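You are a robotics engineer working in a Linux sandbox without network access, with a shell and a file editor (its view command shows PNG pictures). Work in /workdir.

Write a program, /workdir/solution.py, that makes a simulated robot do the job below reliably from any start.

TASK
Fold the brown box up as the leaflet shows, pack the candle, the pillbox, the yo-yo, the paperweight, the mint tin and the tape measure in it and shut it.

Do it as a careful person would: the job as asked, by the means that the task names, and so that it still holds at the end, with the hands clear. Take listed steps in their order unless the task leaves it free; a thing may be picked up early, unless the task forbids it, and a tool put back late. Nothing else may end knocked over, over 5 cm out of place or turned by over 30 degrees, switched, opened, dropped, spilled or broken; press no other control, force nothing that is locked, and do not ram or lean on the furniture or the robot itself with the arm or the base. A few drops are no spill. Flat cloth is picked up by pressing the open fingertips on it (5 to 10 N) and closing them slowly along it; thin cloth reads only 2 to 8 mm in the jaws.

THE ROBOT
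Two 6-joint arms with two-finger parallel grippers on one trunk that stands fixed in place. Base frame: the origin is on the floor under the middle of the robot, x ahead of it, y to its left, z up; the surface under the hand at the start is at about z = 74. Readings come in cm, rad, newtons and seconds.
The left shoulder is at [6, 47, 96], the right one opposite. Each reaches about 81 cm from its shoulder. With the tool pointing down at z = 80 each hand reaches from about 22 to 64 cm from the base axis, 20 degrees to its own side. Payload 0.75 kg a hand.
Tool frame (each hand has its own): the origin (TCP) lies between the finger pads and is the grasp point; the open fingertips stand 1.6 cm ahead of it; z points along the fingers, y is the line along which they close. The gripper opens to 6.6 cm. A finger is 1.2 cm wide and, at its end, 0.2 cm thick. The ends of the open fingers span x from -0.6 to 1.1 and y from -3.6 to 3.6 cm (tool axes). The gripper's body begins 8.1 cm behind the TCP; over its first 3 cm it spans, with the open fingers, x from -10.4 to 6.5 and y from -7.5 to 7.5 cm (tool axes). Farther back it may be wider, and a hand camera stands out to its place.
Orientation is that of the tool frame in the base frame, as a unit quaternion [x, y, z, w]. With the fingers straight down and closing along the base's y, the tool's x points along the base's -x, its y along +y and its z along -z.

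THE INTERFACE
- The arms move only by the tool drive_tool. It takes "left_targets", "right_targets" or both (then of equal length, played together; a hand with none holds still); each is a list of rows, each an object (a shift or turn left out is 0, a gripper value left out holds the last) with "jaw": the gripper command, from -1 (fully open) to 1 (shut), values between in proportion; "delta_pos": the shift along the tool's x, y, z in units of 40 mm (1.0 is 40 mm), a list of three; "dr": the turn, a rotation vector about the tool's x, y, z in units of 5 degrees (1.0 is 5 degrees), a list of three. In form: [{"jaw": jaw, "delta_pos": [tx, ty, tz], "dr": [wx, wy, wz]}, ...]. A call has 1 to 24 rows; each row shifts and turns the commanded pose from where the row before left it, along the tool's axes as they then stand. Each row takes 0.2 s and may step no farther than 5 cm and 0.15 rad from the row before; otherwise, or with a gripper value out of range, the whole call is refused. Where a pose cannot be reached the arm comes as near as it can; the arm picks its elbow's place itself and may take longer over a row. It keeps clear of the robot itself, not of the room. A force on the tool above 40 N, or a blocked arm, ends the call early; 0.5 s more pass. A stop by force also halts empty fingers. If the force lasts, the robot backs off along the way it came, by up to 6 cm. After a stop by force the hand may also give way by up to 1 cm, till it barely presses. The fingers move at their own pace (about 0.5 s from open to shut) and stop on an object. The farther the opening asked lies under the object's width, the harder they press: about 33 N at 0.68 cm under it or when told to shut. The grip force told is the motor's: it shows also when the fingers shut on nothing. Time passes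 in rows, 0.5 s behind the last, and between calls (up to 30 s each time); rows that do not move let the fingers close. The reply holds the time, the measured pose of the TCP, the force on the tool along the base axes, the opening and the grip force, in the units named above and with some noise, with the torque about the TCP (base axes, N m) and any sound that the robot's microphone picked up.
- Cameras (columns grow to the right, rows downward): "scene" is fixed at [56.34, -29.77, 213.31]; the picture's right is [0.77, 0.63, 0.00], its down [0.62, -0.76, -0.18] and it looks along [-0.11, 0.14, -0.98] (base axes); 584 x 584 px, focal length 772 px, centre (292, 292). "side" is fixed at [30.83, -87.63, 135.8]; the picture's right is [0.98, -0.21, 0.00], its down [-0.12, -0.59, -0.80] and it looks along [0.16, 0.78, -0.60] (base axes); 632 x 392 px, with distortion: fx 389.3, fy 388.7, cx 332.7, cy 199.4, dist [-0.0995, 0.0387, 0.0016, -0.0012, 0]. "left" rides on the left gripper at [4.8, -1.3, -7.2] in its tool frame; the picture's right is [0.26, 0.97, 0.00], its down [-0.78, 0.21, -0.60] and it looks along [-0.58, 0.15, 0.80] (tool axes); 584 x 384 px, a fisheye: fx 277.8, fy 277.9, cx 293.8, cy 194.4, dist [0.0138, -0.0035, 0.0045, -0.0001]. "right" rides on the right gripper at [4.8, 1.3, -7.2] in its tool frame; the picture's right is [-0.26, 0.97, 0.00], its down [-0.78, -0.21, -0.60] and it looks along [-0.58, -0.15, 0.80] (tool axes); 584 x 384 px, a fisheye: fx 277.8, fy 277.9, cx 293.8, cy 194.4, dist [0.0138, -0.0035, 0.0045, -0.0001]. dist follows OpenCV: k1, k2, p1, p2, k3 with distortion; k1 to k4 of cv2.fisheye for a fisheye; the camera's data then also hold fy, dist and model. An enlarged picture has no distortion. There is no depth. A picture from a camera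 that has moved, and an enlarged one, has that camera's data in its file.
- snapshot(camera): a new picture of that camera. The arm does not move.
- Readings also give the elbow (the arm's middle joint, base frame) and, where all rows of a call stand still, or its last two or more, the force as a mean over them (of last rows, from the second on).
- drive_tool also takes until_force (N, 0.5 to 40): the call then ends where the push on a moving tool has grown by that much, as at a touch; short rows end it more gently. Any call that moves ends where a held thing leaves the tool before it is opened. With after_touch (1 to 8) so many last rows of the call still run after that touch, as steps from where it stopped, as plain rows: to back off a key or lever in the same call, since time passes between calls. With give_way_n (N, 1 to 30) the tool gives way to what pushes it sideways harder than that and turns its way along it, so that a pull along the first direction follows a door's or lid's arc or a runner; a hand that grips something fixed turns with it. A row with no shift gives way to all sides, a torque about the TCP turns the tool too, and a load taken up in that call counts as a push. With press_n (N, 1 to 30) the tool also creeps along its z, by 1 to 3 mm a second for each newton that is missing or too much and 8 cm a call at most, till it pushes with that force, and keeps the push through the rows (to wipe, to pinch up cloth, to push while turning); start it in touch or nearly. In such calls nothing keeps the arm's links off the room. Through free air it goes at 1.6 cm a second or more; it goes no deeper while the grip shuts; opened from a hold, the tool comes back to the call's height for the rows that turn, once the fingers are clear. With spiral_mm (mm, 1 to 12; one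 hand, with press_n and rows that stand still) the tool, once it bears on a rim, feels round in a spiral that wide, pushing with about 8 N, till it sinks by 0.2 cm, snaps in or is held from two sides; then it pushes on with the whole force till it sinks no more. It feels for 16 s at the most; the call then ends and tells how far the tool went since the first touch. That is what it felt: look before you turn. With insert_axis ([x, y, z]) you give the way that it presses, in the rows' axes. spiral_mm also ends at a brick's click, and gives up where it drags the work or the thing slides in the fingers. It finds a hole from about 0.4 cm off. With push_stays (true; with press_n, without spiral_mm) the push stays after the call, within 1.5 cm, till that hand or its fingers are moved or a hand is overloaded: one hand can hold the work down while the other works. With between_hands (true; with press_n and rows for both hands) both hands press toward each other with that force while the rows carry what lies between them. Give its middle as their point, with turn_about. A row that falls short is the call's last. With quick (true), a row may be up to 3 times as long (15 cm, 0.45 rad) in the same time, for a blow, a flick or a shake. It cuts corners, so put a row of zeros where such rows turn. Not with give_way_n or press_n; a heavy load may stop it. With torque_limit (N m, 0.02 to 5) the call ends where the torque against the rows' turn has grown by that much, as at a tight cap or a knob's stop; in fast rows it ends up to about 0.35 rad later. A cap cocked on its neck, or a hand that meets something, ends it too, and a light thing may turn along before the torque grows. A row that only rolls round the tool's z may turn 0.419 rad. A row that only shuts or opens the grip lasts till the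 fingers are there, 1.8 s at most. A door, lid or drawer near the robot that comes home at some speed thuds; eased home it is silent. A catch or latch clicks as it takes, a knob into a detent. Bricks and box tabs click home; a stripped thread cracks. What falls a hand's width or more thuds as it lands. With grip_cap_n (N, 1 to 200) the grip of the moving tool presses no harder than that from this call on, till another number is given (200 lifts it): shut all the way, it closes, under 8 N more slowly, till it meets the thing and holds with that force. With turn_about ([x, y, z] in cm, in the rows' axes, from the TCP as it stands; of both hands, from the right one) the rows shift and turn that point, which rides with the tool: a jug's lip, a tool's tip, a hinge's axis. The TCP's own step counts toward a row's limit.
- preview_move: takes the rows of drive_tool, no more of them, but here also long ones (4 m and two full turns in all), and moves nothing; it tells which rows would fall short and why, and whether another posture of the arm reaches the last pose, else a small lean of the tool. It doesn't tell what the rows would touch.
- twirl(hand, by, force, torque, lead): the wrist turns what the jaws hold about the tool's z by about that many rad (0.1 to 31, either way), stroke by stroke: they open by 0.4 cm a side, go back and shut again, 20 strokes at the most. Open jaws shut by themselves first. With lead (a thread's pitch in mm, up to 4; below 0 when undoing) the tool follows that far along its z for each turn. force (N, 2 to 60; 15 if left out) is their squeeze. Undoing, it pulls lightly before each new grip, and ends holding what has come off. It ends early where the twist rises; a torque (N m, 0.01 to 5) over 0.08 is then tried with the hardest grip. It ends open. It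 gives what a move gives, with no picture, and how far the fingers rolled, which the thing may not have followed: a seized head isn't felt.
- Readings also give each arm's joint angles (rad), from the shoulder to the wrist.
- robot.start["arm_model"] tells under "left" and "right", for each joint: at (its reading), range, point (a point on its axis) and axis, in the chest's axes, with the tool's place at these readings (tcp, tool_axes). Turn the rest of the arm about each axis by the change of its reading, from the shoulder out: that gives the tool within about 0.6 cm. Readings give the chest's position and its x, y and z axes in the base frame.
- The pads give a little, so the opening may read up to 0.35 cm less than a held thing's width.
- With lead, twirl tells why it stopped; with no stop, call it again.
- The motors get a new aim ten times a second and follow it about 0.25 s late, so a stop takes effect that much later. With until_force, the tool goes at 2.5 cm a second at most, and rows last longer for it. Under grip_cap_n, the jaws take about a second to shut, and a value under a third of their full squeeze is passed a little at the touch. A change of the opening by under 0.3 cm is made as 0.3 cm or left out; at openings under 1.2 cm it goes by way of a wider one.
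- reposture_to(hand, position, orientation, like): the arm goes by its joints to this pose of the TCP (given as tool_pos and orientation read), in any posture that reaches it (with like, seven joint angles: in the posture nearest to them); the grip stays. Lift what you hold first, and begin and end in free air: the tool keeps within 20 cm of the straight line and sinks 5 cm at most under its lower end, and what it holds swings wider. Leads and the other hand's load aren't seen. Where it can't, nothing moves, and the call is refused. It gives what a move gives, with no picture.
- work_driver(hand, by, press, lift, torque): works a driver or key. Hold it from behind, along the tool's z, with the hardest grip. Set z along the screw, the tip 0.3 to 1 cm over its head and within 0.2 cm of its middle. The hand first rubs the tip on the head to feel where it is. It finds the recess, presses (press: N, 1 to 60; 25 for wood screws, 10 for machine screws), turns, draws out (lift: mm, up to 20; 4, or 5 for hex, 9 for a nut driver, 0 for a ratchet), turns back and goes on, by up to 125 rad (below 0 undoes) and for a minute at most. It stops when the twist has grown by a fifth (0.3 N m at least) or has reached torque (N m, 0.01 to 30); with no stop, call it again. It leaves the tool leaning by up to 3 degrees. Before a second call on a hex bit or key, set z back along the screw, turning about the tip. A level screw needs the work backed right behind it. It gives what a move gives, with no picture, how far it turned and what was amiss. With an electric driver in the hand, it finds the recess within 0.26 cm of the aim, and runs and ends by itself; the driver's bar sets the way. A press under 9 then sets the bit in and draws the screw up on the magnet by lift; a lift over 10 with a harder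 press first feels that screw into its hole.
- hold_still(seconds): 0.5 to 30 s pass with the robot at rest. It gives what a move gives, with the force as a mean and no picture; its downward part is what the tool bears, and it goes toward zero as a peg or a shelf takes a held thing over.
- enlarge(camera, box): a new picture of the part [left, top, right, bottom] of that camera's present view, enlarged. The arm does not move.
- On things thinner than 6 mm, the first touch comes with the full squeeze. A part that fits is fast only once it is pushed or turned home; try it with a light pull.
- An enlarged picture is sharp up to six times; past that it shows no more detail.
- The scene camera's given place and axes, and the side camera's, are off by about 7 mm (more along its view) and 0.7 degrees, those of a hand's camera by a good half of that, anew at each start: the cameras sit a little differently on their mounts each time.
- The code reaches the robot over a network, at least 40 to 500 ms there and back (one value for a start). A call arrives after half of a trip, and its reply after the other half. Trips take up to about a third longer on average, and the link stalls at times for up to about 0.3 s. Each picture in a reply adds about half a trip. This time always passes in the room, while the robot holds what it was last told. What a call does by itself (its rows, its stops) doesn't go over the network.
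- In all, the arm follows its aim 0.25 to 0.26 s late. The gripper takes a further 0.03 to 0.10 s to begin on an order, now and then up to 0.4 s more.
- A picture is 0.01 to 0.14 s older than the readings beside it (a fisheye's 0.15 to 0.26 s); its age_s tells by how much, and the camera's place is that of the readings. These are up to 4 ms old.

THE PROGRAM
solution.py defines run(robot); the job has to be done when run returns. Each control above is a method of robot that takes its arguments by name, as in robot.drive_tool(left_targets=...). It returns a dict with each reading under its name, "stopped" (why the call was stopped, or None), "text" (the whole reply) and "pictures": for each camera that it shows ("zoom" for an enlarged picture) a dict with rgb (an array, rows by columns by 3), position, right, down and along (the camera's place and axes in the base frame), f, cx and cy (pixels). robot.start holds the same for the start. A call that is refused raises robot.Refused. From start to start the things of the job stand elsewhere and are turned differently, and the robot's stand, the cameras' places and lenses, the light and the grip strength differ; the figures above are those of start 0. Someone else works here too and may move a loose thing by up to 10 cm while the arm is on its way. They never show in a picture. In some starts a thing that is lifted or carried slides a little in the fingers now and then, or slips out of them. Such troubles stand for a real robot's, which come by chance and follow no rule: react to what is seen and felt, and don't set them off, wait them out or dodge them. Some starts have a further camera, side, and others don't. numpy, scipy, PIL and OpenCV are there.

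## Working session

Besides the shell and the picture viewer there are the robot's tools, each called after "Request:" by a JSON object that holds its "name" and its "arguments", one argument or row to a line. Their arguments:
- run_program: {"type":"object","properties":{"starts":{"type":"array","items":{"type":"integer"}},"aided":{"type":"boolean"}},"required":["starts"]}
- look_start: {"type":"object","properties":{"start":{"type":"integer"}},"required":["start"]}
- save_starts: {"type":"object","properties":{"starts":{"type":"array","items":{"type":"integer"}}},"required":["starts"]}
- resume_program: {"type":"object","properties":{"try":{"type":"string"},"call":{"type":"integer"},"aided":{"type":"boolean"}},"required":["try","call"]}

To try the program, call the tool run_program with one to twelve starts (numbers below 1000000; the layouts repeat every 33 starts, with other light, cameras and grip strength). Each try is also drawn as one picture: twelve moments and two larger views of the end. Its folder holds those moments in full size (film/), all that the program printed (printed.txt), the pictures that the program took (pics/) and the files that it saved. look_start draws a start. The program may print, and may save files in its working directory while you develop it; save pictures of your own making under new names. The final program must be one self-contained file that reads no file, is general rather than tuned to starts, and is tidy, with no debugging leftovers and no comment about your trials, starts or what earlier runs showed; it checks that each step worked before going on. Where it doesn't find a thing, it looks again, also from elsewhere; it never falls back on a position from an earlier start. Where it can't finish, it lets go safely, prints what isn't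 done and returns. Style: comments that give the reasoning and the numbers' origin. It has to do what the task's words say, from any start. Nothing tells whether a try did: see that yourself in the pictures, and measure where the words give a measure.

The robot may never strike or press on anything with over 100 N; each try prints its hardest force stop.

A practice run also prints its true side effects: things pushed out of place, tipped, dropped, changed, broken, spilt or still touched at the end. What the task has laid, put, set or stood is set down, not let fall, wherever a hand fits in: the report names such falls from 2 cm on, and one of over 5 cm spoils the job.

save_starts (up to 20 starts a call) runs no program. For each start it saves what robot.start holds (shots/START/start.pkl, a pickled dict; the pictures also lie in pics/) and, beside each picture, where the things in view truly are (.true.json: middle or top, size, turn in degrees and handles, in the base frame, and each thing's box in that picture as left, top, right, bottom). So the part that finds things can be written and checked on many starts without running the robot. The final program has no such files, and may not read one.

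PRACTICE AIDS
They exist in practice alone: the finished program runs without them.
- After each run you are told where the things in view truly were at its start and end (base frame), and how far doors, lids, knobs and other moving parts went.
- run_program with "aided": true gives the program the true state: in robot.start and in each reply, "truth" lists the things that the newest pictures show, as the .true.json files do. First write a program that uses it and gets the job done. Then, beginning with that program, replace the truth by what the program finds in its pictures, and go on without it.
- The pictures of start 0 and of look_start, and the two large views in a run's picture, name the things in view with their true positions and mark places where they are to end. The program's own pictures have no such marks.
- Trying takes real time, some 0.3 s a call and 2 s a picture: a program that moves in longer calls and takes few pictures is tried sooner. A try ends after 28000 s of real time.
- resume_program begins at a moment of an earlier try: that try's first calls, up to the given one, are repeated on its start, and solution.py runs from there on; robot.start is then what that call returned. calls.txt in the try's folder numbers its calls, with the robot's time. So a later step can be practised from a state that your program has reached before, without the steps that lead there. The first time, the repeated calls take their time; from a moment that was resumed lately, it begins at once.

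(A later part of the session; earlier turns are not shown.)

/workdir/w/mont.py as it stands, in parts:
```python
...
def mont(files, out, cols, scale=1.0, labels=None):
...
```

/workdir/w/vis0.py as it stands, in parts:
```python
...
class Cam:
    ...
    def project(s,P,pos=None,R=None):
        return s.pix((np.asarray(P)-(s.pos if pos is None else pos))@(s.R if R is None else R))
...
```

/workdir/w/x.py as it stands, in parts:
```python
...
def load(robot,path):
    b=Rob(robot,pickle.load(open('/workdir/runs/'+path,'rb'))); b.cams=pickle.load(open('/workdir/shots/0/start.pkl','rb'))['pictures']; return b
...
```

```bash
cd /workdir; cat w/lib1.py; cat w/vis0.py; cat w/vis1.py
```

```text
import pickle
from scipy.optimize import least_squares
np.set_printoptions(precision=2,suppress=True,linewidth=200)
DOWN=np.diag([-1.,1,-1]); V=lambda *a: np.array(a,float)
def rotv(v): return Rot.from_rotvec(v).as_matrix()
def logm(R): return Rot.from_matrix(R).as_rotvec()
def unit(v): v=np.array(v,float); return v/np.linalg.norm(v)
def tool(z,y):
    z=unit(z); y=np.array(y,float); y=unit(y-z*(y@z)); return np.c_[np.cross(y,z),y,z]
def grav(h,q):
    p,R,P,A=chain(h,q); g=np.array([0,0,-9.81])
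    masses=[(.8,P[1]+(P[2]-P[1])*.7,1),(.32,P[2]+(P[4]-P[2])*.35,2),(.41,P[2]+(P[4]-P[2])*.85,3),(.12,P[4]+R[:,2]*4.5,4),(.6,P[4]+R@[-1.2,0,9.5],5)]
    return np.array([sum(A[i]@np.cross((c-P[i])/100,m*g) for m,c,j in masses if j>=i) for i in range(6)])
def band(h,q):
    g=grav(h,q)
    mid=V(-.5,-3-2.6*(g[1]-6.6),-1,0,0,0)/1000; half=V(2,12.5,6,4,3,5)/1000
    return mid,half
def reach_ok(h,p,R,m=.05):
    q=ik(h,p,R); return q is not None and (q>LIM[:,0]+m).all() and (q<LIM[:,1]-m).all() and q[2]>.4
class Rob:
    def __init__(s,robot,state=None):
        s.robot=robot; s.r=robot.start; s.log=[]; s.truth={}; s.pics=[]; s.views=[]
        s.cmd={h:s.meas(h) for h in SG}; s.jaw={h:None for h in SG}
        s.off={h:np.zeros(6) for h in SG}; s.mount={h:np.zeros(6) for h in SG}; s.box=np.zeros(4); s.way={h:np.zeros(6) for h in SG}; s.bias={h:np.zeros(6) for h in SG}
        s.goal={h:s.pose(h) for h in SG}; s.ncall=0
        if state: s.__dict__.update(state)
        s.see(robot.start)
    def mark(s,name):
        st={k:getattr(s,k) for k in ('cmd','jaw','off','mount','box','way','bias','goal','views','truth','ncall')}
        pickle.dump(st,open(f'state_{name}.pkl','wb')); print('MARK',name,s.ncall)
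    def see(s,r):
        for x in r.get('truth',[]): s.truth[x['name']]=x
    def meas(s,h): return np.array(s.r[h+'_tool_pos']),Rot.from_quat(s.r[h+'_orientation']).as_matrix()
    def q(s,h): return six(s.r[h+'_joint angles'])
    def pose(s,h):
        q=s.q(h); p,R=fk(h,q+s.off[h]); return p+s.meas(h)[0]-fk(h,q)[0],R
    def Rb(s): return rz(s.box[3])
    def W(s,p,R=None):
        P=s.box[:3]+s.Rb()@np.array(p,float); return P if R is None else (P,s.Rb()@R)
    def B(s,p): return s.Rb().T@(p-s.box[:3])
    def truebox(s):
        t=s.truth['brown box']; return V(*t['centre'][:2],74,np.radians((t['yaw']+360)%360-180))
    def rows(s,h,poses):
        out=[]; qd=ik(h,*s.goal[h])
        for P,Q,*jaw in poses:
            q=ik(h,P,Q)
            if q is None: raise ValueError(f'{h} cannot reach {P}')
            if qd is not None: s.way[h]=np.clip(s.way[h]+(q-qd)/.002,-1,1)
            qd=q; s.goal[h]=(P,Q); mid,half=band(h,q)
            P,Q=fk(h,q-s.off[h]+mid+half*s.way[h]+s.bias[h]); p,R=s.cmd[h]
            row={'delta_pos':list(R.T@(P-p)/4),'dr':list(logm(R.T@Q)/np.radians(5))}
            if jaw: s.jaw[h]=jaw[0]
            if s.jaw[h] is not None: row['jaw']=float(s.jaw[h])
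            out.append(row); s.cmd[h]=(P,Q)
        return out
    def play(s,paths,**kw):
        n=len(next(iter(paths.values())))
        for i in range(0,n,24):
            s.r=s.robot.drive_tool(**{h+'_targets':s.rows(h,v[i:i+24]) for h,v in paths.items()},**kw); s.see(s.r); s.ncall+=1
            s.log.append(dict(cmd=dict(s.cmd),goal=dict(s.goal),r={k:v for k,v in s.r.items() if k not in('truth','pictures')}))
            for k in s.r:
                if 'sound' in k or 'heard' in k or 'short' in k: print('  !',k,s.r[k])
            if s.r['stopped']:
                print('STOP',s.r['stopped'])
                for h in paths: s.cmd[h]=s.meas(h); s.goal[h]=s.pose(h)
                return False
        return True
    def move(s,goals,step=2.5,turn=.09,still=0,**kw):
        n=1
        for h,(P,Q) in goals.items():
            p,R=s.goal[h]; n=max(n,int(np.ceil(np.linalg.norm(P-p)/step)),int(np.ceil(np.linalg.norm(logm(R.T@Q))/turn)))
        paths={}
        for h,(P,Q) in goals.items():
            p,R=s.goal[h]; w=logm(R.T@Q)
            paths[h]=[(p+(np.array(P)-p)*k/n,R@rotv(w*k/n)) for k in list(range(1,n+1))+[n]*still]
        return s.play(paths,**kw)
    def jmove(s,goals,**kw):
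        paths={}; n=1; qs={h:(ik(h,*s.goal[h]),ik(h,*g)) for h,g in goals.items()}
        for a,b in qs.values(): n=max(n,int(np.ceil(abs(b-a)[:3].sum()/.045)),int(np.ceil(abs(b-a).sum()/.11)))
        return s.play({h:[fk(h,a+(b-a)*k/n) for k in range(1,n+1)] for h,(a,b) in qs.items()},**kw)
    def err(s,h): return s.pose(h)[0]-s.goal[h][0]
    def settle(s,hands,tol=.08,n=5):
        for _ in range(n):
            todo=[h for h in hands if np.linalg.norm(s.err(h))>tol]
            if not todo: break
            for h in todo:
                e=ik(h,*s.goal[h])-ik(h,*s.pose(h)); big=abs(e)>V(1,1,1,3,3,6)/1000
                rev=big&(np.sign(e)!=np.sign(s.way[h]))
                s.way[h][rev]=np.sign(e[rev])*.6
                s.bias[h]+=np.where(big&~rev,e,0)
            s.play({h:[s.goal[h]] for h in todo})
    def grip(s,h,width,**kw):
        s.jaw[h]=float(np.clip(1-2*width/6.6,-1,1)); s.play({h:[s.goal[h]]*3},**kw)
    def pic(s,cam,box=None,tag=''):
        r=s.robot.snapshot(camera=cam) if box is None else s.robot.enlarge(camera=cam,box=[int(b) for b in box])
        s.see(r); p=r['pictures'][cam if box is None else 'zoom']; s.ncall+=1
        s.pics.append(dict(cam=cam,tag=tag,p=p,box=s.box.copy(),off=dict(s.off),mount=dict(s.mount),r={k:v for k,v in s.r.items() if k not in('truth','pictures')},truth=dict(s.truth)))
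        if tag: cv2.imwrite(f'p{len(s.pics):02d}_{tag}.png',p['rgb'][...,::-1])
        return p
    def zoom(s,cam,P,cm=12,tag='z'):
        c=Cam(s.cams[cam]); uv=c.project(P); r=max(cm/2*c.f/np.linalg.norm(P-c.pos),20); h,w=c.img.shape[:2]
        return s.pic(cam,[max(0,uv[0]-r*w/h),max(0,uv[1]-r),min(w,uv[0]+r*w/h),min(h,uv[1]+r)],tag)
    def save(s): pickle.dump(dict(log=s.log,pics=s.pics),open('log.pkl','wb'))
    def angles(s): return {n[10:].replace('right ','-').replace('left ','+'):x['now'] for n,x in s.truth.items() if 'now' in x and abs(x['now'])>.5}
    def tell(s,tag,h):
        t=s.truth['brown box']
        print(tag,'goal',s.B(s.goal[h][0]),'err',s.Rb().T@s.err(h),'F',s.r[h+'_ft_force'],'w',s.r[h+'_width'],s.r[h+'_finger_force'],s.angles(),t['centre'],t['yaw'],t.get('tilt'))
    # calibration
    def campose(s,h,q,cp,cR,off,mount):
        p0,R0=fk(h,q); p,R=fk(h,q+off); return p+R@(R0.T@(cp-p0)+mount[:3]),R@rotv(mount[3:])@R0.T@cR
    def look_flat(s,h):
        cam=Cam(s.pic(h)); q=s.q(h); pos,R=s.campose(h,q,cam.pos,cam.R,s.off[h],s.mount[h])
        pos,R,n,med,C=fit_flat(cam,s.B(pos),s.Rb().T@R)
        if n>60 and med<.4: s.views.append((h,q,cam.pos,cam.R,pos,R,np.linalg.cholesky(np.linalg.inv(C+np.diag([.06**2]*3+[.004**2]*3))).T))
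        return n,med
    def calibrate(s):
        b0=s.box.copy()
        def unpack(x): return {'right':x[:6],'left':x[6:12]},{'right':x[12:18],'left':x[18:24]},x[24:]
        def res(x):
            off,mount,box=unpack(x); Rb=rz(box[3]); o=[]
            for h,q,cp,cR,pos,R,Wt in s.views:
                p,Q=s.campose(h,q,cp,cR,off[h],mount[h]); o.append(Wt@np.r_[Rb.T@(p-box[:3])-pos,logm(Rb.T@Q@R.T)])
            return np.r_[np.ravel(o),x[:12]/np.tile([.015,.015,.015,.04,.04,.04],2),x[12:24]/np.tile([.7,.7,.7,.01,.01,.01],2),(box-b0)/[2,2,.02,.05]]
        r=least_squares(res,np.r_[s.off['right'],s.off['left'],s.mount['right'],s.mount['left'],s.box]); s.off,s.mount,s.box=unpack(r.x)
        return np.sqrt(np.mean(r.fun[:-28]**2))
import cv2
from scipy.ndimage import map_coordinates
CARD=.3
# name: parent, hinge point, hinge axis, half outline
def _mirror(pts): return [(-x,y) for x,y in pts[::-1]]
def _sym(pts): return pts+_mirror(pts)
def make_panels():
    P={}
    P['floor']=(None,None,None,_sym([(10.15,-8.65),(10.15,8.65)]))
    P['front']=('floor',(0,8.65),(1,0),_sym([(10.2,8.65),(10.33,9.25),(10.33,13.2)]))
    P['top']=('front',(0,13.16),(1,0),_sym([(9.92,13.16),(9.92,13.83)]))
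    P['inner']=('top',(0,13.83),(1,0),_sym([(9.92,13.83),(9.62,18.12),(7.37,18.12),(7.18,18.43),(4.08,18.43),(3.88,18.12)]))
    P['back']=('floor',(0,-8.65),(-1,0),_sym([(10.19,-13.3),(10.19,-8.65)]))
    P['lid']=('back',(0,-13.22),(-1,0),_sym([(9.83,-29.58),(9.83,-13.22)]))
    P['tuck']=('lid',(0,-29.5),(-1,0),_sym([(8.08,-33.24),(9.28,-29.5)]))
    for s,t in((1,'+'),(-1,'-')):
        f=(lambda p:p) if s>0 else _mirror
        P['side'+t]=('floor',(10.15*s,0),(0,-s),f([(10.15,-8.43),(14.7,-8.43),(14.7,8.39),(10.15,8.39)]))
        P['fear'+t]=('side'+t,(0,8.3),(1,0),f([(10.52,8.3),(14.51,8.3),(14.51,12.2),(13.52,14.17),(10.52,14.17)]))
        P['bear'+t]=('side'+t,(0,-8.3),(-1,0),f([(10.52,-8.3),(10.52,-13.63),(13.52,-13.63),(14.51,-11.62),(14.51,-8.3)]))
        P['wing'+t]=('lid',(9.66*s,0),(0,-s),f([(9.66,-13.8),(9.66,-28.95),(13.45,-27.45),(13.45,-17.93),(12.47,-16.05),(11.52,-14.78),(10.61,-14.08)]))
    return P
PANELS=make_panels()
SLOTS=[[(3.83,7.73),(3.83,8.2),(7.47,8.2),(7.47,7.73)],[(-7.47,7.73),(-7.47,8.2),(-3.83,8.2),(-3.83,7.73)]]
def panel_frames(ang):
    F={}
    for n,(par,pt,ax,_) in PANELS.items():
        if par is None: F[n]=(np.eye(3),np.zeros(3)); continue
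        c=np.array([*pt,CARD/2]); R=rotv(np.array([*ax,0.])*np.radians(ang.get(n,0.))); R0,t0=F[par]
        F[n]=(R0@R,t0+R0@(c-R@c))
    return F
def inside(poly,xy,margin=0):
    poly=np.asarray(poly); a=poly; b=np.roll(poly,-1,0); x=xy[:,None,0]; y=xy[:,None,1]
    c=((a[:,1]>y)!=(b[:,1]>y))&(x<(b[:,0]-a[:,0])*(y-a[:,1])/(b[:,1]-a[:,1]+1e-12)+a[:,0])
    return c.sum(1)%2==1
def edge_samples(step=.4):
    out=[]
    for n,(par,pt,ax,poly) in PANELS.items():
        for pl in [poly]+(SLOTS if n=='floor' else []):
            pl=np.array(pl,float)
            for a,b in zip(pl,np.roll(pl,-1,0)):
                L=np.linalg.norm(b-a)
                if L<.4: continue
                t=(b-a)/L; nr=np.array([t[1],-t[0]]); k=max(1,int((L-.3)/step))
                for u in (np.arange(k)+.5)/k:
                    p=a+t*(.15+u*(L-.3))
                    joined=any(inside(PANELS[m][3],(p+nr*.06)[None])[0] for m in PANELS if m!=n)
                    out.append((n,p,t,nr,joined))
    return dict(panel=np.array([o[0] for o in out]),p=np.array([o[1] for o in out]),t=np.array([o[2] for o in out]),n=np.array([o[3] for o in out]),crease=np.array([o[4] for o in out]))
EDGES=edge_samples()
class Cam:
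    def __init__(s,p):
        s.img=np.asarray(p['rgb']); s.pos=np.array(p['position'],float)
        u,_,v=np.linalg.svd(np.c_[p['right'],p['down'],p['along']]); s.R=u@v
        s.f=p['f']; s.fy=p.get('fy',s.f); s.cx=p['cx']; s.cy=p['cy']; s.model=p.get('model'); s.k=np.array(p.get('dist',[0]*5),float)
    def pix(s,X):
        x,y,z=X[...,0],X[...,1],X[...,2]
        if s.model=='fisheye':
            r=np.hypot(x,y)+1e-9; t=np.arctan2(r,z); t2=t*t; k=s.k
            d=t*(1+t2*(k[0]+t2*(k[1]+t2*(k[2]+t2*k[3]))))/r; a,b=x*d,y*d
        else:
            z=np.maximum(z,1e-3); a,b=x/z,y/z
            if s.model:
                k=s.k; r2=np.minimum(a*a+b*b,2); d=1+r2*(k[0]+r2*(k[1]+r2*k[4]))
                a,b=a*d+2*k[2]*a*b+k[3]*(r2+2*a*a),b*d+k[2]*(r2+2*b*b)+2*k[3]*a*b
        return np.stack([s.f*a+s.cx-.5,s.fy*b+s.cy-.5],-1)
    def project(s,P,pos=None,R=None):
        return s.pix((np.asarray(P)-(s.pos if pos is None else pos))@(s.R if R is None else R))
    def ray(s,uv):
        uv=np.asarray(uv,float); a=(uv[...,0]+.5-s.cx)/s.f; b=(uv[...,1]+.5-s.cy)/s.fy
        if s.model=='fisheye':
            d=np.hypot(a,b)+1e-9; t=d.copy(); k=s.k
            for _ in range(6): t2=t*t; t=d/(1+t2*(k[0]+t2*(k[1]+t2*(k[2]+t2*k[3]))))
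            return np.stack([np.sin(t)*a/d,np.sin(t)*b/d,np.cos(t)],-1)
        X=np.stack([a,b,np.ones_like(a)],-1)
        if s.model:
            for _ in range(8):
                e=(uv-s.pix(X))/[s.f,s.fy]; X[...,:2]+=e
        return X/np.linalg.norm(X,axis=-1,keepdims=True)
def fit_flat(cam,pos,R,dbg=None):
    img=cam.img.astype(np.float32); B=cv2.GaussianBlur(img[...,0]-img[...,2],(0,0),.8); G=img.mean(2)
    dark=cv2.morphologyEx((cv2.GaussianBlur(G,(0,0),1)<55).astype(np.uint8),cv2.MORPH_OPEN,np.ones((7,7),np.uint8)); dark=cv2.dilate(dark,np.ones((9,9),np.uint8))
    m=~EDGES['crease']; P=np.c_[EDGES['p'][m],np.full(m.sum(),CARD)]; T=np.c_[EDGES['t'][m],np.zeros(m.sum())]; N=np.c_[EDGES['n'][m],np.zeros(m.sum())]
    h,w=B.shape; p0,R0=pos,R
    for rad in (40,40,30,20,14,9,6,4,3,3,3):
        uv=cam.project(P,pos,R); t=cam.project(P+T*.01,pos,R)-uv; t/=np.linalg.norm(t,axis=1)[:,None]; n=np.c_[-t[:,1],t[:,0]]
        n*=np.sign(((cam.project(P+N*.01,pos,R)-uv)*n).sum(1))[:,None]
        ok=(uv[:,0]>2)&(uv[:,0]<w-3)&(uv[:,1]>2)&(uv[:,1]<h-3)&(((P-pos)@R)[:,2]>0)
        ds=np.arange(-rad-1,rad+1.1,.5); S=(uv[:,None]+n[:,None]*ds[None,:,None]).astype(np.float32)
        pr=cv2.remap(B,S[...,0],S[...,1],cv2.INTER_LINEAR,borderMode=cv2.BORDER_REPLICATE); dk=cv2.remap(dark,S[...,0],S[...,1],cv2.INTER_NEAREST,borderValue=1)
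        g=(pr[:,:-4]-pr[:,4:])*(dk[:,2:-2]==0); d=ds[2:-2]
        k=(np.minimum(g,25)*np.exp(-.5*(d/rad)**2)+g*.1).argmax(1); i=np.arange(len(k))
        ww=np.clip(g-g[i,k][:,None]*.5,0,None)*(abs(d[None]-d[k][:,None])<=2.5); off=(ww*d).sum(1)/(ww.sum(1)+1e-9); ok&=(g[i,k]>10)&(dk[i,k]==0)&(dk[i,k+4]==0)
        tgt=uv+n*off[:,None]
        for _ in range(3):
            f=lambda x:((cam.project(P[ok],pos+x[:3],rotv(x[3:])@R)-tgt[ok])*n[ok]).sum(1)
            r=f(np.zeros(6)); J=np.array([(f(e*1e-4)-r)/1e-4 for e in np.eye(6)]).T; sg=max(.4,rad/6); W=1/(1+(r/sg)**2)/sg**2/4
            Pr=np.diag([1,1,1,200,200,200.]); H=J.T@(J*W[:,None])+Pr
            x=-np.linalg.solve(H,J.T@(W*r)+Pr@np.r_[pos-p0,logm(R@R0.T)]); pos=pos+x[:3]; R=rotv(x[3:])@R
    if dbg is not None:
        for u,o in zip(cam.project(P,pos,R),ok): cv2.circle(dbg,(int(u[0]*16),int(u[1]*16)),12,(0,255,0) if o else (0,0,255),-1,shift=4)
    return pos,R,(abs(r)<1).sum(),np.median(abs(r)),np.linalg.inv(H)
```

```bash
cd /workdir; cat w/x.py; cat w/e2.py; cat w/e4.py; cat w/mk.sh w/last.sh w/mont.py
```

```text
UP=V(0,0,1)
def load(robot,path):
    b=Rob(robot,pickle.load(open('/workdir/runs/'+path,'rb'))); b.cams=pickle.load(open('/workdir/shots/0/start.pkl','rb'))['pictures']; return b
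def pinch_pose(b,I,o,phi,w,sg):
    u=o*np.cos(phi)+UP*np.sin(phi); z=o*np.sin(phi)-UP*np.cos(phi)
    return b.W(I+u*w/2-z*1.6,tool(z,sg*u))
def tip_pose(b,T,z,y,w=0):
    R=tool(z,y); return b.W(V(*T)-R@V(0,w/2,1.6),R)
rad=np.radians
def relocate(b,h):
    cam=Cam(b.pic(h)); pos0,R0=b.campose(h,b.q(h),cam.pos,cam.R,b.off[h],b.mount[h])
    t=b.truebox(); Rt=rz(t[3])
    pos,R,n,med,C=fit_flat(cam,Rt.T@(pos0-t[:3]),Rt.T@R0)
    p,Q=b.pose(h); tip=p+Q[:,2]*1.6; tv=pos+R@R0.T@(tip-pos0); M=R0@R.T; yaw=np.arctan2(M[1,0]-M[0,1],M[0,0]+M[1,1])
    b.box=np.r_[tip-rz(yaw)@tv,yaw]; print('reloc',n,round(med,2),b.box[:3],np.degrees(yaw).round(1))
TIP=1.77
def ppose(b,I,o,phi,w,sg,jaw=None):
    phi=rad(phi); u=o*np.cos(phi)+UP*np.sin(phi); z=o*np.sin(phi)-UP*np.cos(phi)
    return b.W(I+u*w/2-z*TIP,tool(z,sg*u))+(() if jaw is None else (float(np.clip(1-2*jaw/6.6,-1,1)),))
def inner_tip(b,h,sg):
    p,R=b.pose(h); return b.B(p+R@V(0,-sg*b.r[h+'_width']/2,TIP))
def sweep(b,h,I,o,sg,a0,a1,w0,w1,jaw=None,turn=5,**kw):
    n=int(max(abs(a1-a0)/turn,abs(w1-w0)/.5,1)+.99)
    return b.play({h:[ppose(b,I,o,a0+(a1-a0)*k/n,w0+(w1-w0)*k/n,sg,w0+(w1-w0)*k/n if jaw is None else jaw) for k in range(1,n+1)]},**kw)
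def brief(b,h,sg,tag):
    t=b.truth['brown box']; print(tag,'tip',inner_tip(b,h,sg),'e',b.Rb().T@b.err(h),'F',b.r[h+'_ft_force'],'w',b.r[h+'_width'],b.r[h+'_finger_force'],b.angles(),b.B(V(*t['centre'])))
def first_pinch(b,h,C,o,r,sg,inset=.5,cap=10,press=.6,amax=52):
    w=r+inset+.5; I=C-o*inset; b.jaw[h]=1-2*w/6.6
    b.jmove({h:ppose(b,I+UP*4,o,-3,w,sg)}); relocate(b,h)
    b.move({h:ppose(b,I+UP*.6,o,-3,w,sg)}); b.settle([h])
    b.move({h:ppose(b,I+UP*.15,o,-3,w,sg)}); I=I-o*.6
    b.move({h:ppose(b,I+UP*.15,o,-3,w,sg)},step=.3); brief(b,h,sg,'in')
    b.move({h:ppose(b,I-UP*.4,o,-2,w,sg)}); brief(b,h,sg,'press')
    b.grip(h,0,grip_cap_n=cap); brief(b,h,sg,'grip'); w1=b.r[h+'_width']; I=I+o*(w-w1)/2-UP*press
    sweep(b,h,I,o,sg,-2,4,w1,w1,0,turn=2); brief(b,h,sg,'roll'); w=b.r[h+'_width']; I=I+o*(w1-w)/2
    sweep(b,h,I,o,sg,4,amax,w,w,0); brief(b,h,sg,'roll')
    return I,b.r[h+'_width']
def aimcam(h,p,tgt,roll):
    pass
def run(robot):
    b=Rob(robot); b.box=b.truebox(); b.cams=robot.start['pictures']
    b.jaw={'left':-1,'right':-1}
    b.jmove({'left':(V(32,30.,98),DOWN)})
    for h,L in (('right',[((36,-15,92),0,(0,0)),((38,-20,86),-1.2,(0,0)),((44,-10,85),-.6,(.4,.2)),((42,-18,85),1.2,(.3,-.3)),((46,-8,86),2.2,(-.1,.4)),((36,-8,84),1.0,(-.3,.2)),((36,-25,84),.2,(.2,-.4)),((48,-20,84),2.4,(.4,0))]),
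                ('left',[((38,8,92),0,(0,-.2)),((40,2,86),-1.0,(.2,-.3)),((42,-4,86),-.6,(.4,-.5)),((38,4,85),-2.2,(.3,-.1)),((40,-6,86),-1.6,(.1,-.6)),((34,0,85),.6,(-.1,-.4)),((44,4,85),1.2,(.4,-.3)),((46,2,85),-2.4,(.5,-.3))])):
        for p,roll,(tx,ty) in L:
            R=rotv(V(ty,-tx,0))@rz(roll)@DOWN
            if not reach_ok(h,V(*p),R): print('skip',p); continue
            b.jmove({h:(V(*p),R)}); e0=b.err(h); b.settle([h]); n,med=b.look_flat(h); e1=b.err(h); rms=b.calibrate()
            print(h,e0,e1,'bias',b.bias[h]*1000,n,round(med,2),'rms %.2f'%rms,np.degrees(b.off[h]),b.mount[h][:3],b.box[:3],np.degrees(b.box[3]).round(2))
            b.goal[h]=b.pose(h); b.bias[h]*=.5
        if h=='right': b.jmove({h:(V(34,-36,92),DOWN)})
    b.jmove({'left':(V(34,20,92),DOWN)})
    b.mark('cal')
    h='right'
    b.jmove({h:(V(36,-30,86),DOWN)}); b.zoom('side',b.pose(h)[0]+[0,0,3],13,'f')
    b.jmove({h:(V(36,-30,86),rz(1.4)@DOWN)}); b.zoom('side',b.pose(h)[0]+[0,0,3],13,'f')
    b.grip(h,0); b.zoom('side',b.pose(h)[0]+[0,0,3],13,'f'); b.zoom('side',b.pose(h)[0]+[0,0,8],30,'f'); b.pic(h,tag='f'); b.pic(h,[230,90,370,230],tag='f')
    b.save()
def run(robot):
    b=load(robot,'007_start0/state_cal.pkl'); h='right'
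    for s,sg in ((-1,1),(1,-1)):
        o=V(s,0,0); b.pic('scene')
        I,w=first_pinch(b,h,V(10.15*s,0,.3),o,4.55,sg)
        if w<3: return
        I=I+UP*.2
        sweep(b,h,I,o,sg,52,25,w,w,0); brief(b,h,sg,'back')
        sweep(b,h,I,o,sg,25,22,w,5.2); sweep(b,h,I,o,sg,22,0,5.2,5.2); brief(b,h,sg,'open')
        sweep(b,h,I,o,sg,0,0,5.2,3.7); b.grip(h,0,grip_cap_n=8); w=b.r[h+'_width']; brief(b,h,sg,'pinch2')
        sweep(b,h,I,o,sg,0,52,w,w,0); brief(b,h,sg,'roll'); b.zoom('side',b.W(V(10*s,0,2)),16,'a'); w=b.r[h+'_width']
        sweep(b,h,I,o,sg,52,25,w,w,0); brief(b,h,sg,'back')
        sweep(b,h,I,o,sg,25,22,w,4.8); sweep(b,h,I,o,sg,22,0,4.8,4.8); brief(b,h,sg,'open')
        sweep(b,h,I,o,sg,0,0,4.8,.3); brief(b,h,sg,'shut'); b.zoom('side',b.W(V(10*s,0,2)),16,'a')
        for a in ((0,15,25,35) if s<0 else (25,)):
            sweep(b,h,I,o,sg,0,a,.3,.3); brief(b,h,sg,f'over{a}')
            if a==25: b.zoom('side',b.W(V(10*s,0,2)),16,'a')
            sweep(b,h,I,o,sg,a,0,.3,2.5); brief(b,h,sg,'rest'); sweep(b,h,I,o,sg,0,0,2.5,.3)
        sweep(b,h,I,o,sg,0,0,.3,2); b.move({h:ppose(b,I-o*.6+UP*8,o,0,2,sg)}); brief(b,h,sg,'off')
    b.mark('sides'); b.pic('side',tag='a')
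    for k in range(2): b.r=robot.hold_still(seconds=15); b.see(b.r); print(b.angles())
#!/bin/bash
cd /workdir; cat w/kin.py w/lib1.py w/vis0.py w/vis1.py "$@" > solution.py
#!/bin/bash
cd /workdir; d=$(ls -d runs/* | tail -1); date; echo $d; tail -1 $d/calls.txt; ls $d/p*_*.png >/dev/null 2>&1 && python3 w/mont.py w/m.png ${1:-3} ${2:-.8} $d/p*_*.png; cat $d/printed.txt | cut -c1-260 | head -n -${3:-14}
import sys, cv2, numpy as np
def mont(files, out, cols, scale=1.0, labels=None):
    ims=[cv2.imread(f) if isinstance(f,str) else f for f in files]
    ims=[i if i is not None else np.zeros((10,10,3),np.uint8) for i in ims]
    ims=[cv2.resize(i,None,fx=scale,fy=scale,interpolation=cv2.INTER_AREA if scale<1 else cv2.INTER_CUBIC) for i in ims]
    h=max(i.shape[0] for i in ims); w=max(i.shape[1] for i in ims)
    rows=(len(ims)+cols-1)//cols
    M=np.zeros((rows*h,cols*w,3),np.uint8)
    for k,i in enumerate(ims):
        r,c=divmod(k,cols); M[r*h:r*h+i.shape[0],c*w:c*w+i.shape[1]]=i
        if labels: cv2.putText(M,str(labels[k]),(c*w+4,r*h+16),0,0.55,(0,255,255),2)
    cv2.imwrite(out,M)
if __name__=='__main__':
    fs=sys.argv[4:]
    mont(fs,sys.argv[1],int(sys.argv[2]),float(sys.argv[3]),[f.split('/')[-1][:-4] for f in fs])
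```

View /workdir/start0/pics/000_scene.png

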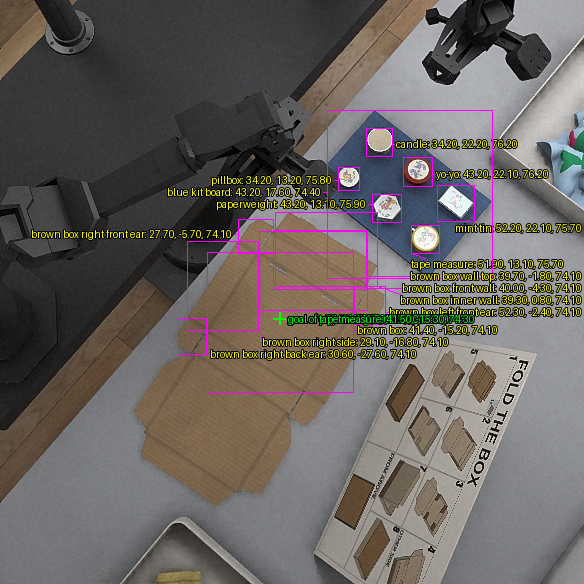

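```bash
cd /workdir; ls runs/011_start0 runs/003_start7 runs/002_start0 runs/002_start0/pics; cat runs/011_start0/printed.txt | cut -c1-240; cat shots/0/pics/*scene.true.json | head -c 5000
```

```text
runs/002_start0:
calls.txt
film
film.png
pics
printed.txt
solution.py

runs/002_start0/pics:
000_left.json
000_left.png
000_right.json
000_right.png
000_scene.json
000_scene.png
000_side.json
000_side.png
001_zoom.json
001_zoom.png
002_zoom.json
002_zoom.png
003_zoom.json
003_zoom.png

runs/003_start7:
calls.txt
film
film.png
pics
printed.txt
solution.py

runs/011_start0:
calls.txt
film
film.png
p03_a.png
p04_a.png
p05_a.png
pics
printed.txt
solution.py
reloc 157 0.08 [ 41.08 -14.82  73.83] 8.5
in tip [-8.96 -0.02  0.58] e [ 0.06 -0.04  0.12] F [-4.6, -7.3, 2.8] w 5.59 0.0 {} [ 0.36 -0.44  0.37]
press tip [-8.8   0.17  0.46] e [0.21 0.16 0.54] F [-7.0, -8.5, 12.4] w 5.59 0.0 {} [ 0.47 -0.35  0.27]
grip tip [-8.72  0.22  0.47] e [0.32 0.21 0.56] F [-4.3, -2.8, 13.8] w 5.55 8.1 {} [ 0.58 -0.27  0.27]
roll tip [-8.73  0.25  0.48] e [0.33 0.23 0.76] F [-8.5, -10.0, 17.0] w 5.51 9.7 {'-side': 7.7} [ 0.58 -0.27  0.27]
roll tip [-9.53  0.18  0.85] e [0.23 0.14 0.27] F [-7.5, -5.9, 4.6] w 3.26 0.1 {'-side': 18.8} [ 0.88 -0.31  0.37]
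back tip [-10.33   0.06   0.78] e [0.22 0.04 0.19] F [10.1, 8.0, -6.0] w 0.0 25.9 {'-side': 18.5} [ 0.89 -0.21  0.27]
open tip [-8.48  0.23  0.61] e [0.56 0.21 0.68] F [6.6, 8.5, -1.3] w 5.22 1.2 {'-side': 13.8} [ 2.51 -0.25  0.27]
pinch2 tip [-8.76  0.28  0.58] e [0.22 0.26 0.66] F [-5.8, -5.3, 13.9] w 3.85 6.9 {'-side': 11.3} [ 2.21 -0.21  0.37]
roll tip [-8.46  0.31  1.05] e [0.59 0.21 1.14] F [-6.2, -6.8, 15.0] w 3.81 6.0 {'-side': 63.2} [ 2.21 -0.21  0.27]
back tip [-8.7   0.33  0.83] e [0.36 0.28 0.93] F [5.7, 5.8, 5.8] w 3.81 5.5 {'-side': 36.3} [ 2.21 -0.21  0.27]
open tip [-8.52  0.18  0.52] e [0.53 0.15 0.6 ] F [6.3, 6.3, -1.2] w 4.81 0.5 {'-side': 28.4} [ 2.1  -0.29  0.27]
shut tip [-7.38  0.49  0.47] e [-0.06  0.46  0.56] F [-8.7, -6.7, 12.1] w 3.77 5.9 {'-side': 29.1} [3.09 0.27 0.27]
over0 tip [-7.39  0.49  0.47] e [-0.04  0.46  0.56] F [-8.5, -7.6, 12.1] w 3.74 5.1 {'-side': 29.1} [3.09 0.27 0.27]
rest tip [-7.97  0.24  0.69] e [0.63 0.21 0.75] F [4.8, 5.7, -0.6] w 3.37 6.7 {'-side': 31.0} [2.76 0.11 0.27]
over15 tip [-7.36  0.54  0.79] e [0.25 0.5  1.26] F [-9.5, -9.7, 22.7] w 3.26 8.0 {'-side': 47.3} [3.42 0.42 0.27]
rest tip [-8.02  0.33  0.85] e [0.75 0.3  0.91] F [7.7, 7.6, 1.3] w 3.03 7.4 {'-side': 34.1} [2.99 0.28 0.27]
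over25 tip [-7.33  0.6   0.99] e [0.47 0.54 1.65] F [-9.7, -9.3, 26.2] w 3.03 7.3 {'-side': 59.6} [3.43 0.52 0.27]
rest tip [-8.07  0.42  0.88] e [0.76 0.39 0.94] F [6.4, 6.6, 2.6] w 2.89 7.6 {'-side': 36.2} [2.89 0.3  0.27]
over35 tip [-7.13  0.7   1.02] e [0.77 0.62 1.89] F [-6.3, -7.1, 26.3] w 3.03 13.1 {'-side': 69.6} [3.45 0.62 0.27]
rest tip [-8.11  0.38  0.75] e [0.64 0.35 0.81] F [6.2, 7.2, 1.0] w 3.07 5.9 {'-side': 35.4} [2.68 0.23 0.27]
STOP stopped in row 4 (right hand): the held thing left the tool; the commanded pose is now the measured one
off tip [-8.42 -0.03  6.09] e [0. 0. 0.] F [-0.4, -1.2, 1.1] w 2.04 0.1 {'-side': 33.6} [3.27 0.14 0.37]
reloc 107 0.08 [ 44.06 -14.36  74.04] 8.4
Traceback (most recent call last):
  File "solution.py", line 295, in run
    I,w=first_pinch(b,h,V(10.15*s,0,.3),o,4.55,sg)
        ~~~~~~~~~~~^^^^^^^^^^^^^^^^^^^^^^^^^^^^^^^
  File "solution.py", line 283, in first_pinch
    b.move({h:ppose(b,I+UP*.6,o,-3,w,sg)}); b.settle([h])
    ~~~~~~^^^^^^^^^^^^^^^^^^^^^^^^^^^^^^^^
  File "solution.py", line 102, in move
    return s.play(paths,**kw)
           ~~~~~~^^^^^^^^^^^^
  File "solution.py", line 85, in play
    s.r=s.robot.drive_tool(**{h+'_targets':s.rows(h,v[i:i+24]) for h,v in paths.items()},**kw); s.see(s.r); s.ncall+=1
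                                           ~~~~~~^^^^^^^^^^^^^
  File "solution.py", line 73, in rows
    if q is None: raise ValueError(f'{h} cannot reach {P}')
                  ^^^^^^^^^^^^^^^^^^^^^^^^^^^^^^^^^^^^^^^^^
ValueError: right cannot reach [ 54.95 -12.76  78.15]
{"time_s": 0.0, "things": [{"name": "brown box", "centre": [41.4, -15.2, 74.1], "size": [20.3, 17.3, 0.3], "yaw": -172.0, "tilt": 0, "foot_top_z": [74.0, 74.3], "box": [207, 252, 353, 392]}, {"name": "candle", "centre": [34.2, 22.2, 76.2], "size": [4.6, 4.6, 2.6], "yaw": -90.0, "tilt": 0, "foot_top_z": [74.9, 77.5], "box": [366, 128, 392, 156]}, {"name": "brown box inside", "top": [41.5, -15.3, 74.3], "size": [17.6, 13.6], "yaw": -172.0}, {"name": "pillbox", "centre": [34.2, 13.2, 75.8], "size": [3.9, 3.9, 1.8], "yaw": -90.0, "tilt": 0, "foot_top_z": [74.9, 76.7], "box": [338, 167, 359, 190]}, {"name": "yo-yo", "centre": [43.2, 22.1, 76.2], "size": [5.0, 5.0, 2.6], "yaw": -90.0, "tilt": 0, "foot_top_z": [74.9, 77.5], "box": [403, 157, 432, 186]}, {"name": "paperweight", "centre": [43.2, 13.1, 75.9], "size": [5.2, 4.5, 2.0], "yaw": -90.0, "tilt": 0, "foot_top_z": [74.9, 76.9], "box": [372, 194, 401, 222]}, {"name": "mint tin", "centre": [52.2, 22.1, 75.7], "size": [4.2, 5.6, 1.7], "yaw": -90.0, "tilt": 0, "foot_top_z": [74.9, 76.6], "box": [437, 185, 474, 221]}, {"name": "tape measure", "centre": [51.9, 13.1, 75.7], "size": [5.0, 5.5, 1.7], "yaw": -90.0, "tilt": 0, "foot_top_z": [74.9, 76.6], "box": [411, 225, 439, 253]}, {"name": "blue kit board", "centre": [43.2, 17.6, 74.4], "size": [19.0, 28.0, 0.9], "yaw": -90.0, "tilt": 0, "foot_top_z": [74.0, 74.9], "box": [327, 110, 492, 278]}, {"name": "brown box right front ear", "centre": [27.7, -5.7, 74.1], "handles": [[27.8, -3.5, 74.1]], "moves": "turns",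 "axis": [0.99, 0.13, 0.0], "pivot": [28.0, -8.6, 74.1], "now": -0.0, "shut_open": [90.0, 0.0], "box": [238, 219, 273, 253]}, {"name": "brown box wall top", "centre": [39.7, -1.8, 74.1], "moves": "turns", "axis": [0.99, 0.13, 0.0], "pivot": [39.7, -2.1, 74.1], "now": -0.0, "shut_open": [90.0, 0.0], "box": [273, 230, 366, 289]}, {"name": "brown box front wall", "centre": [40.0, -4.3, 74.1], "moves": "turns", "axis": [0.99, 0.13, 0.0], "pivot": [40.3, -6.6, 74.1], "now": -0.0, "shut_open": [90.0, 0.0], "box": [259, 231, 367, 310]}, {"name": "brown box inner wall", "centre": [39.3, 0.8, 74.1], "handles": [[39.1, 2.2, 74.1]], "moves": "turns", "axis": [0.99, 0.13, 0.0], "pivot": [39.6, -1.4, 74.1], "now": 0.0, "shut_open": [90.0, 0.0], "box": [275, 212, 377, 286]}, {"name": "brown box right side", "centre": [29.1, -16.8, 74.1], "moves": "turns", "axis": [-0.13, 0.99, 0.0], "pivot": [31.4, -16.5, 74.1], "now": 0.0, "shut_open": [90.0, 0.0], "box": [187, 241, 258, 330]}, {"name": "brown box left front ear", "centre": [52.3, -2.4, 74.1], "handles": [[51.0, -0.4, 74.1]], "moves": "turns", "axis": [0.99, 0.13, 0.0], "pivot": [52.7, -5.3, 74.1], "now": -0.0, "shut_open": [90.0, 0.0], "box": [354, 286, 385, 324]}, {"name": "brown box right back ear", "centre": [30.6, -27.6, 74.1], "handles": [[31.3, -29.4, 74.1]], "moves": "turns", "axis": [-0.99, -0.13, 0.0], "pivot": [30.2, -25.1, 74.1], "now": 0.0, "shut_open": [90.0, 0.0], "box": [177, 318, 206, 354]}]}
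```

```bash
cd /workdir; cat > w/map.py <<'E'
import pickle,json,glob,sys
exec(open('w/kin.py').read()); exec(open('w/lib1.py').read()); exec(open('w/vis0.py').read())
sys.path.insert(0,'w'); from mont import mont
ims=[]
for s in range(20):
    st=pickle.load(open(f'shots/{s}/start.pkl','rb')); c=Cam(st['pictures']['scene'])
    k=3; X,Y=np.meshgrid(np.arange(95,-5,-1/k),np.arange(60,-80,-1/k),indexing='ij')
    uv=c.project(np.stack([X,Y,np.full_like(X,74)],-1)).astype(np.float32)
    im=cv2.remap(c.img[...,::-1].copy(),uv[...,0],uv[...,1],cv2.INTER_LINEAR)
    px=lambda x,y:(int((60-y)*k),int((95-x)*k))
    for y,col in((47,(0,255,0)),(-47,(0,0,255))):
        cv2.circle(im,px(6,y),int(60.6*k),col,1); cv2.circle(im,px(6,y),int(74*k),col,1)
    ims.append(im)
    T={t['name']:t for t in json.load(open(glob.glob(f'shots/{s}/pics/*scene.true.json')[0]))['things']}
    b=T.get('brown box'); o=T.get('blue kit board')
    print(s,b and (b['centre'][:2],round((b['yaw']+360)%360-180)),o and (o['centre'][:2],o['yaw']), b and round(np.hypot(b['centre'][0]-6,b['centre'][1]-47)))
mont(ims,'w/m.png',5,.9,list(range(20)))
E
python3 w/map.py
```

```text
0 ([41.4, -15.2], 8) ([43.2, 17.6], -90.0) 72
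1 ([44.0, -12.8], -3) ([42.9, 20.4], 95.0) 71
2 ([44.5, -8.4], -10) None 67
3 ([27.2, -34.8], -53) None 85
4 ([40.2, -18.7], 20) ([43.4, 13.2], -84.0) 74
5 ([40.5, -11.8], 11) ([43.1, 18.1], -89.0) 68
6 ([44.5, -16.4], 23) ([43.6, 19.0], -98.0) 74
7 ([39.7, -10.1], -10) ([43.8, 21.0], -92.0) 66
8 ([46.0, -13.5], 1) ([44.0, 19.2], -88.0) 73
9 ([41.6, -8.2], -30) None 66
10 ([45.9, -13.0], -32) ([43.1, 17.7], -88.0) 72
11 ([42.8, -26.4], -29) ([44.2, 11.0], -88.0) 82
12 ([41.3, -26.9], 17) ([52.7, 9.7], -81.0) 82
13 ([31.6, -13.0], -1) None 65
14 ([46.0, -7.6], -2) ([44.5, 24.5], -90.0) 68
15 ([47.0, -21.6], 4) ([42.0, 18.0], -176.0) 80
16 ([41.4, -8.8], -16) None 66
17 ([44.5, -6.4], -9) ([36.1, 31.8], 176.0) 66
18 ([47.3, -24.5], 15) ([48.6, 9.0], -88.0) 83
19 ([43.5, -23.3], 8) ([40.9, 16.1], 172.0) 80
```

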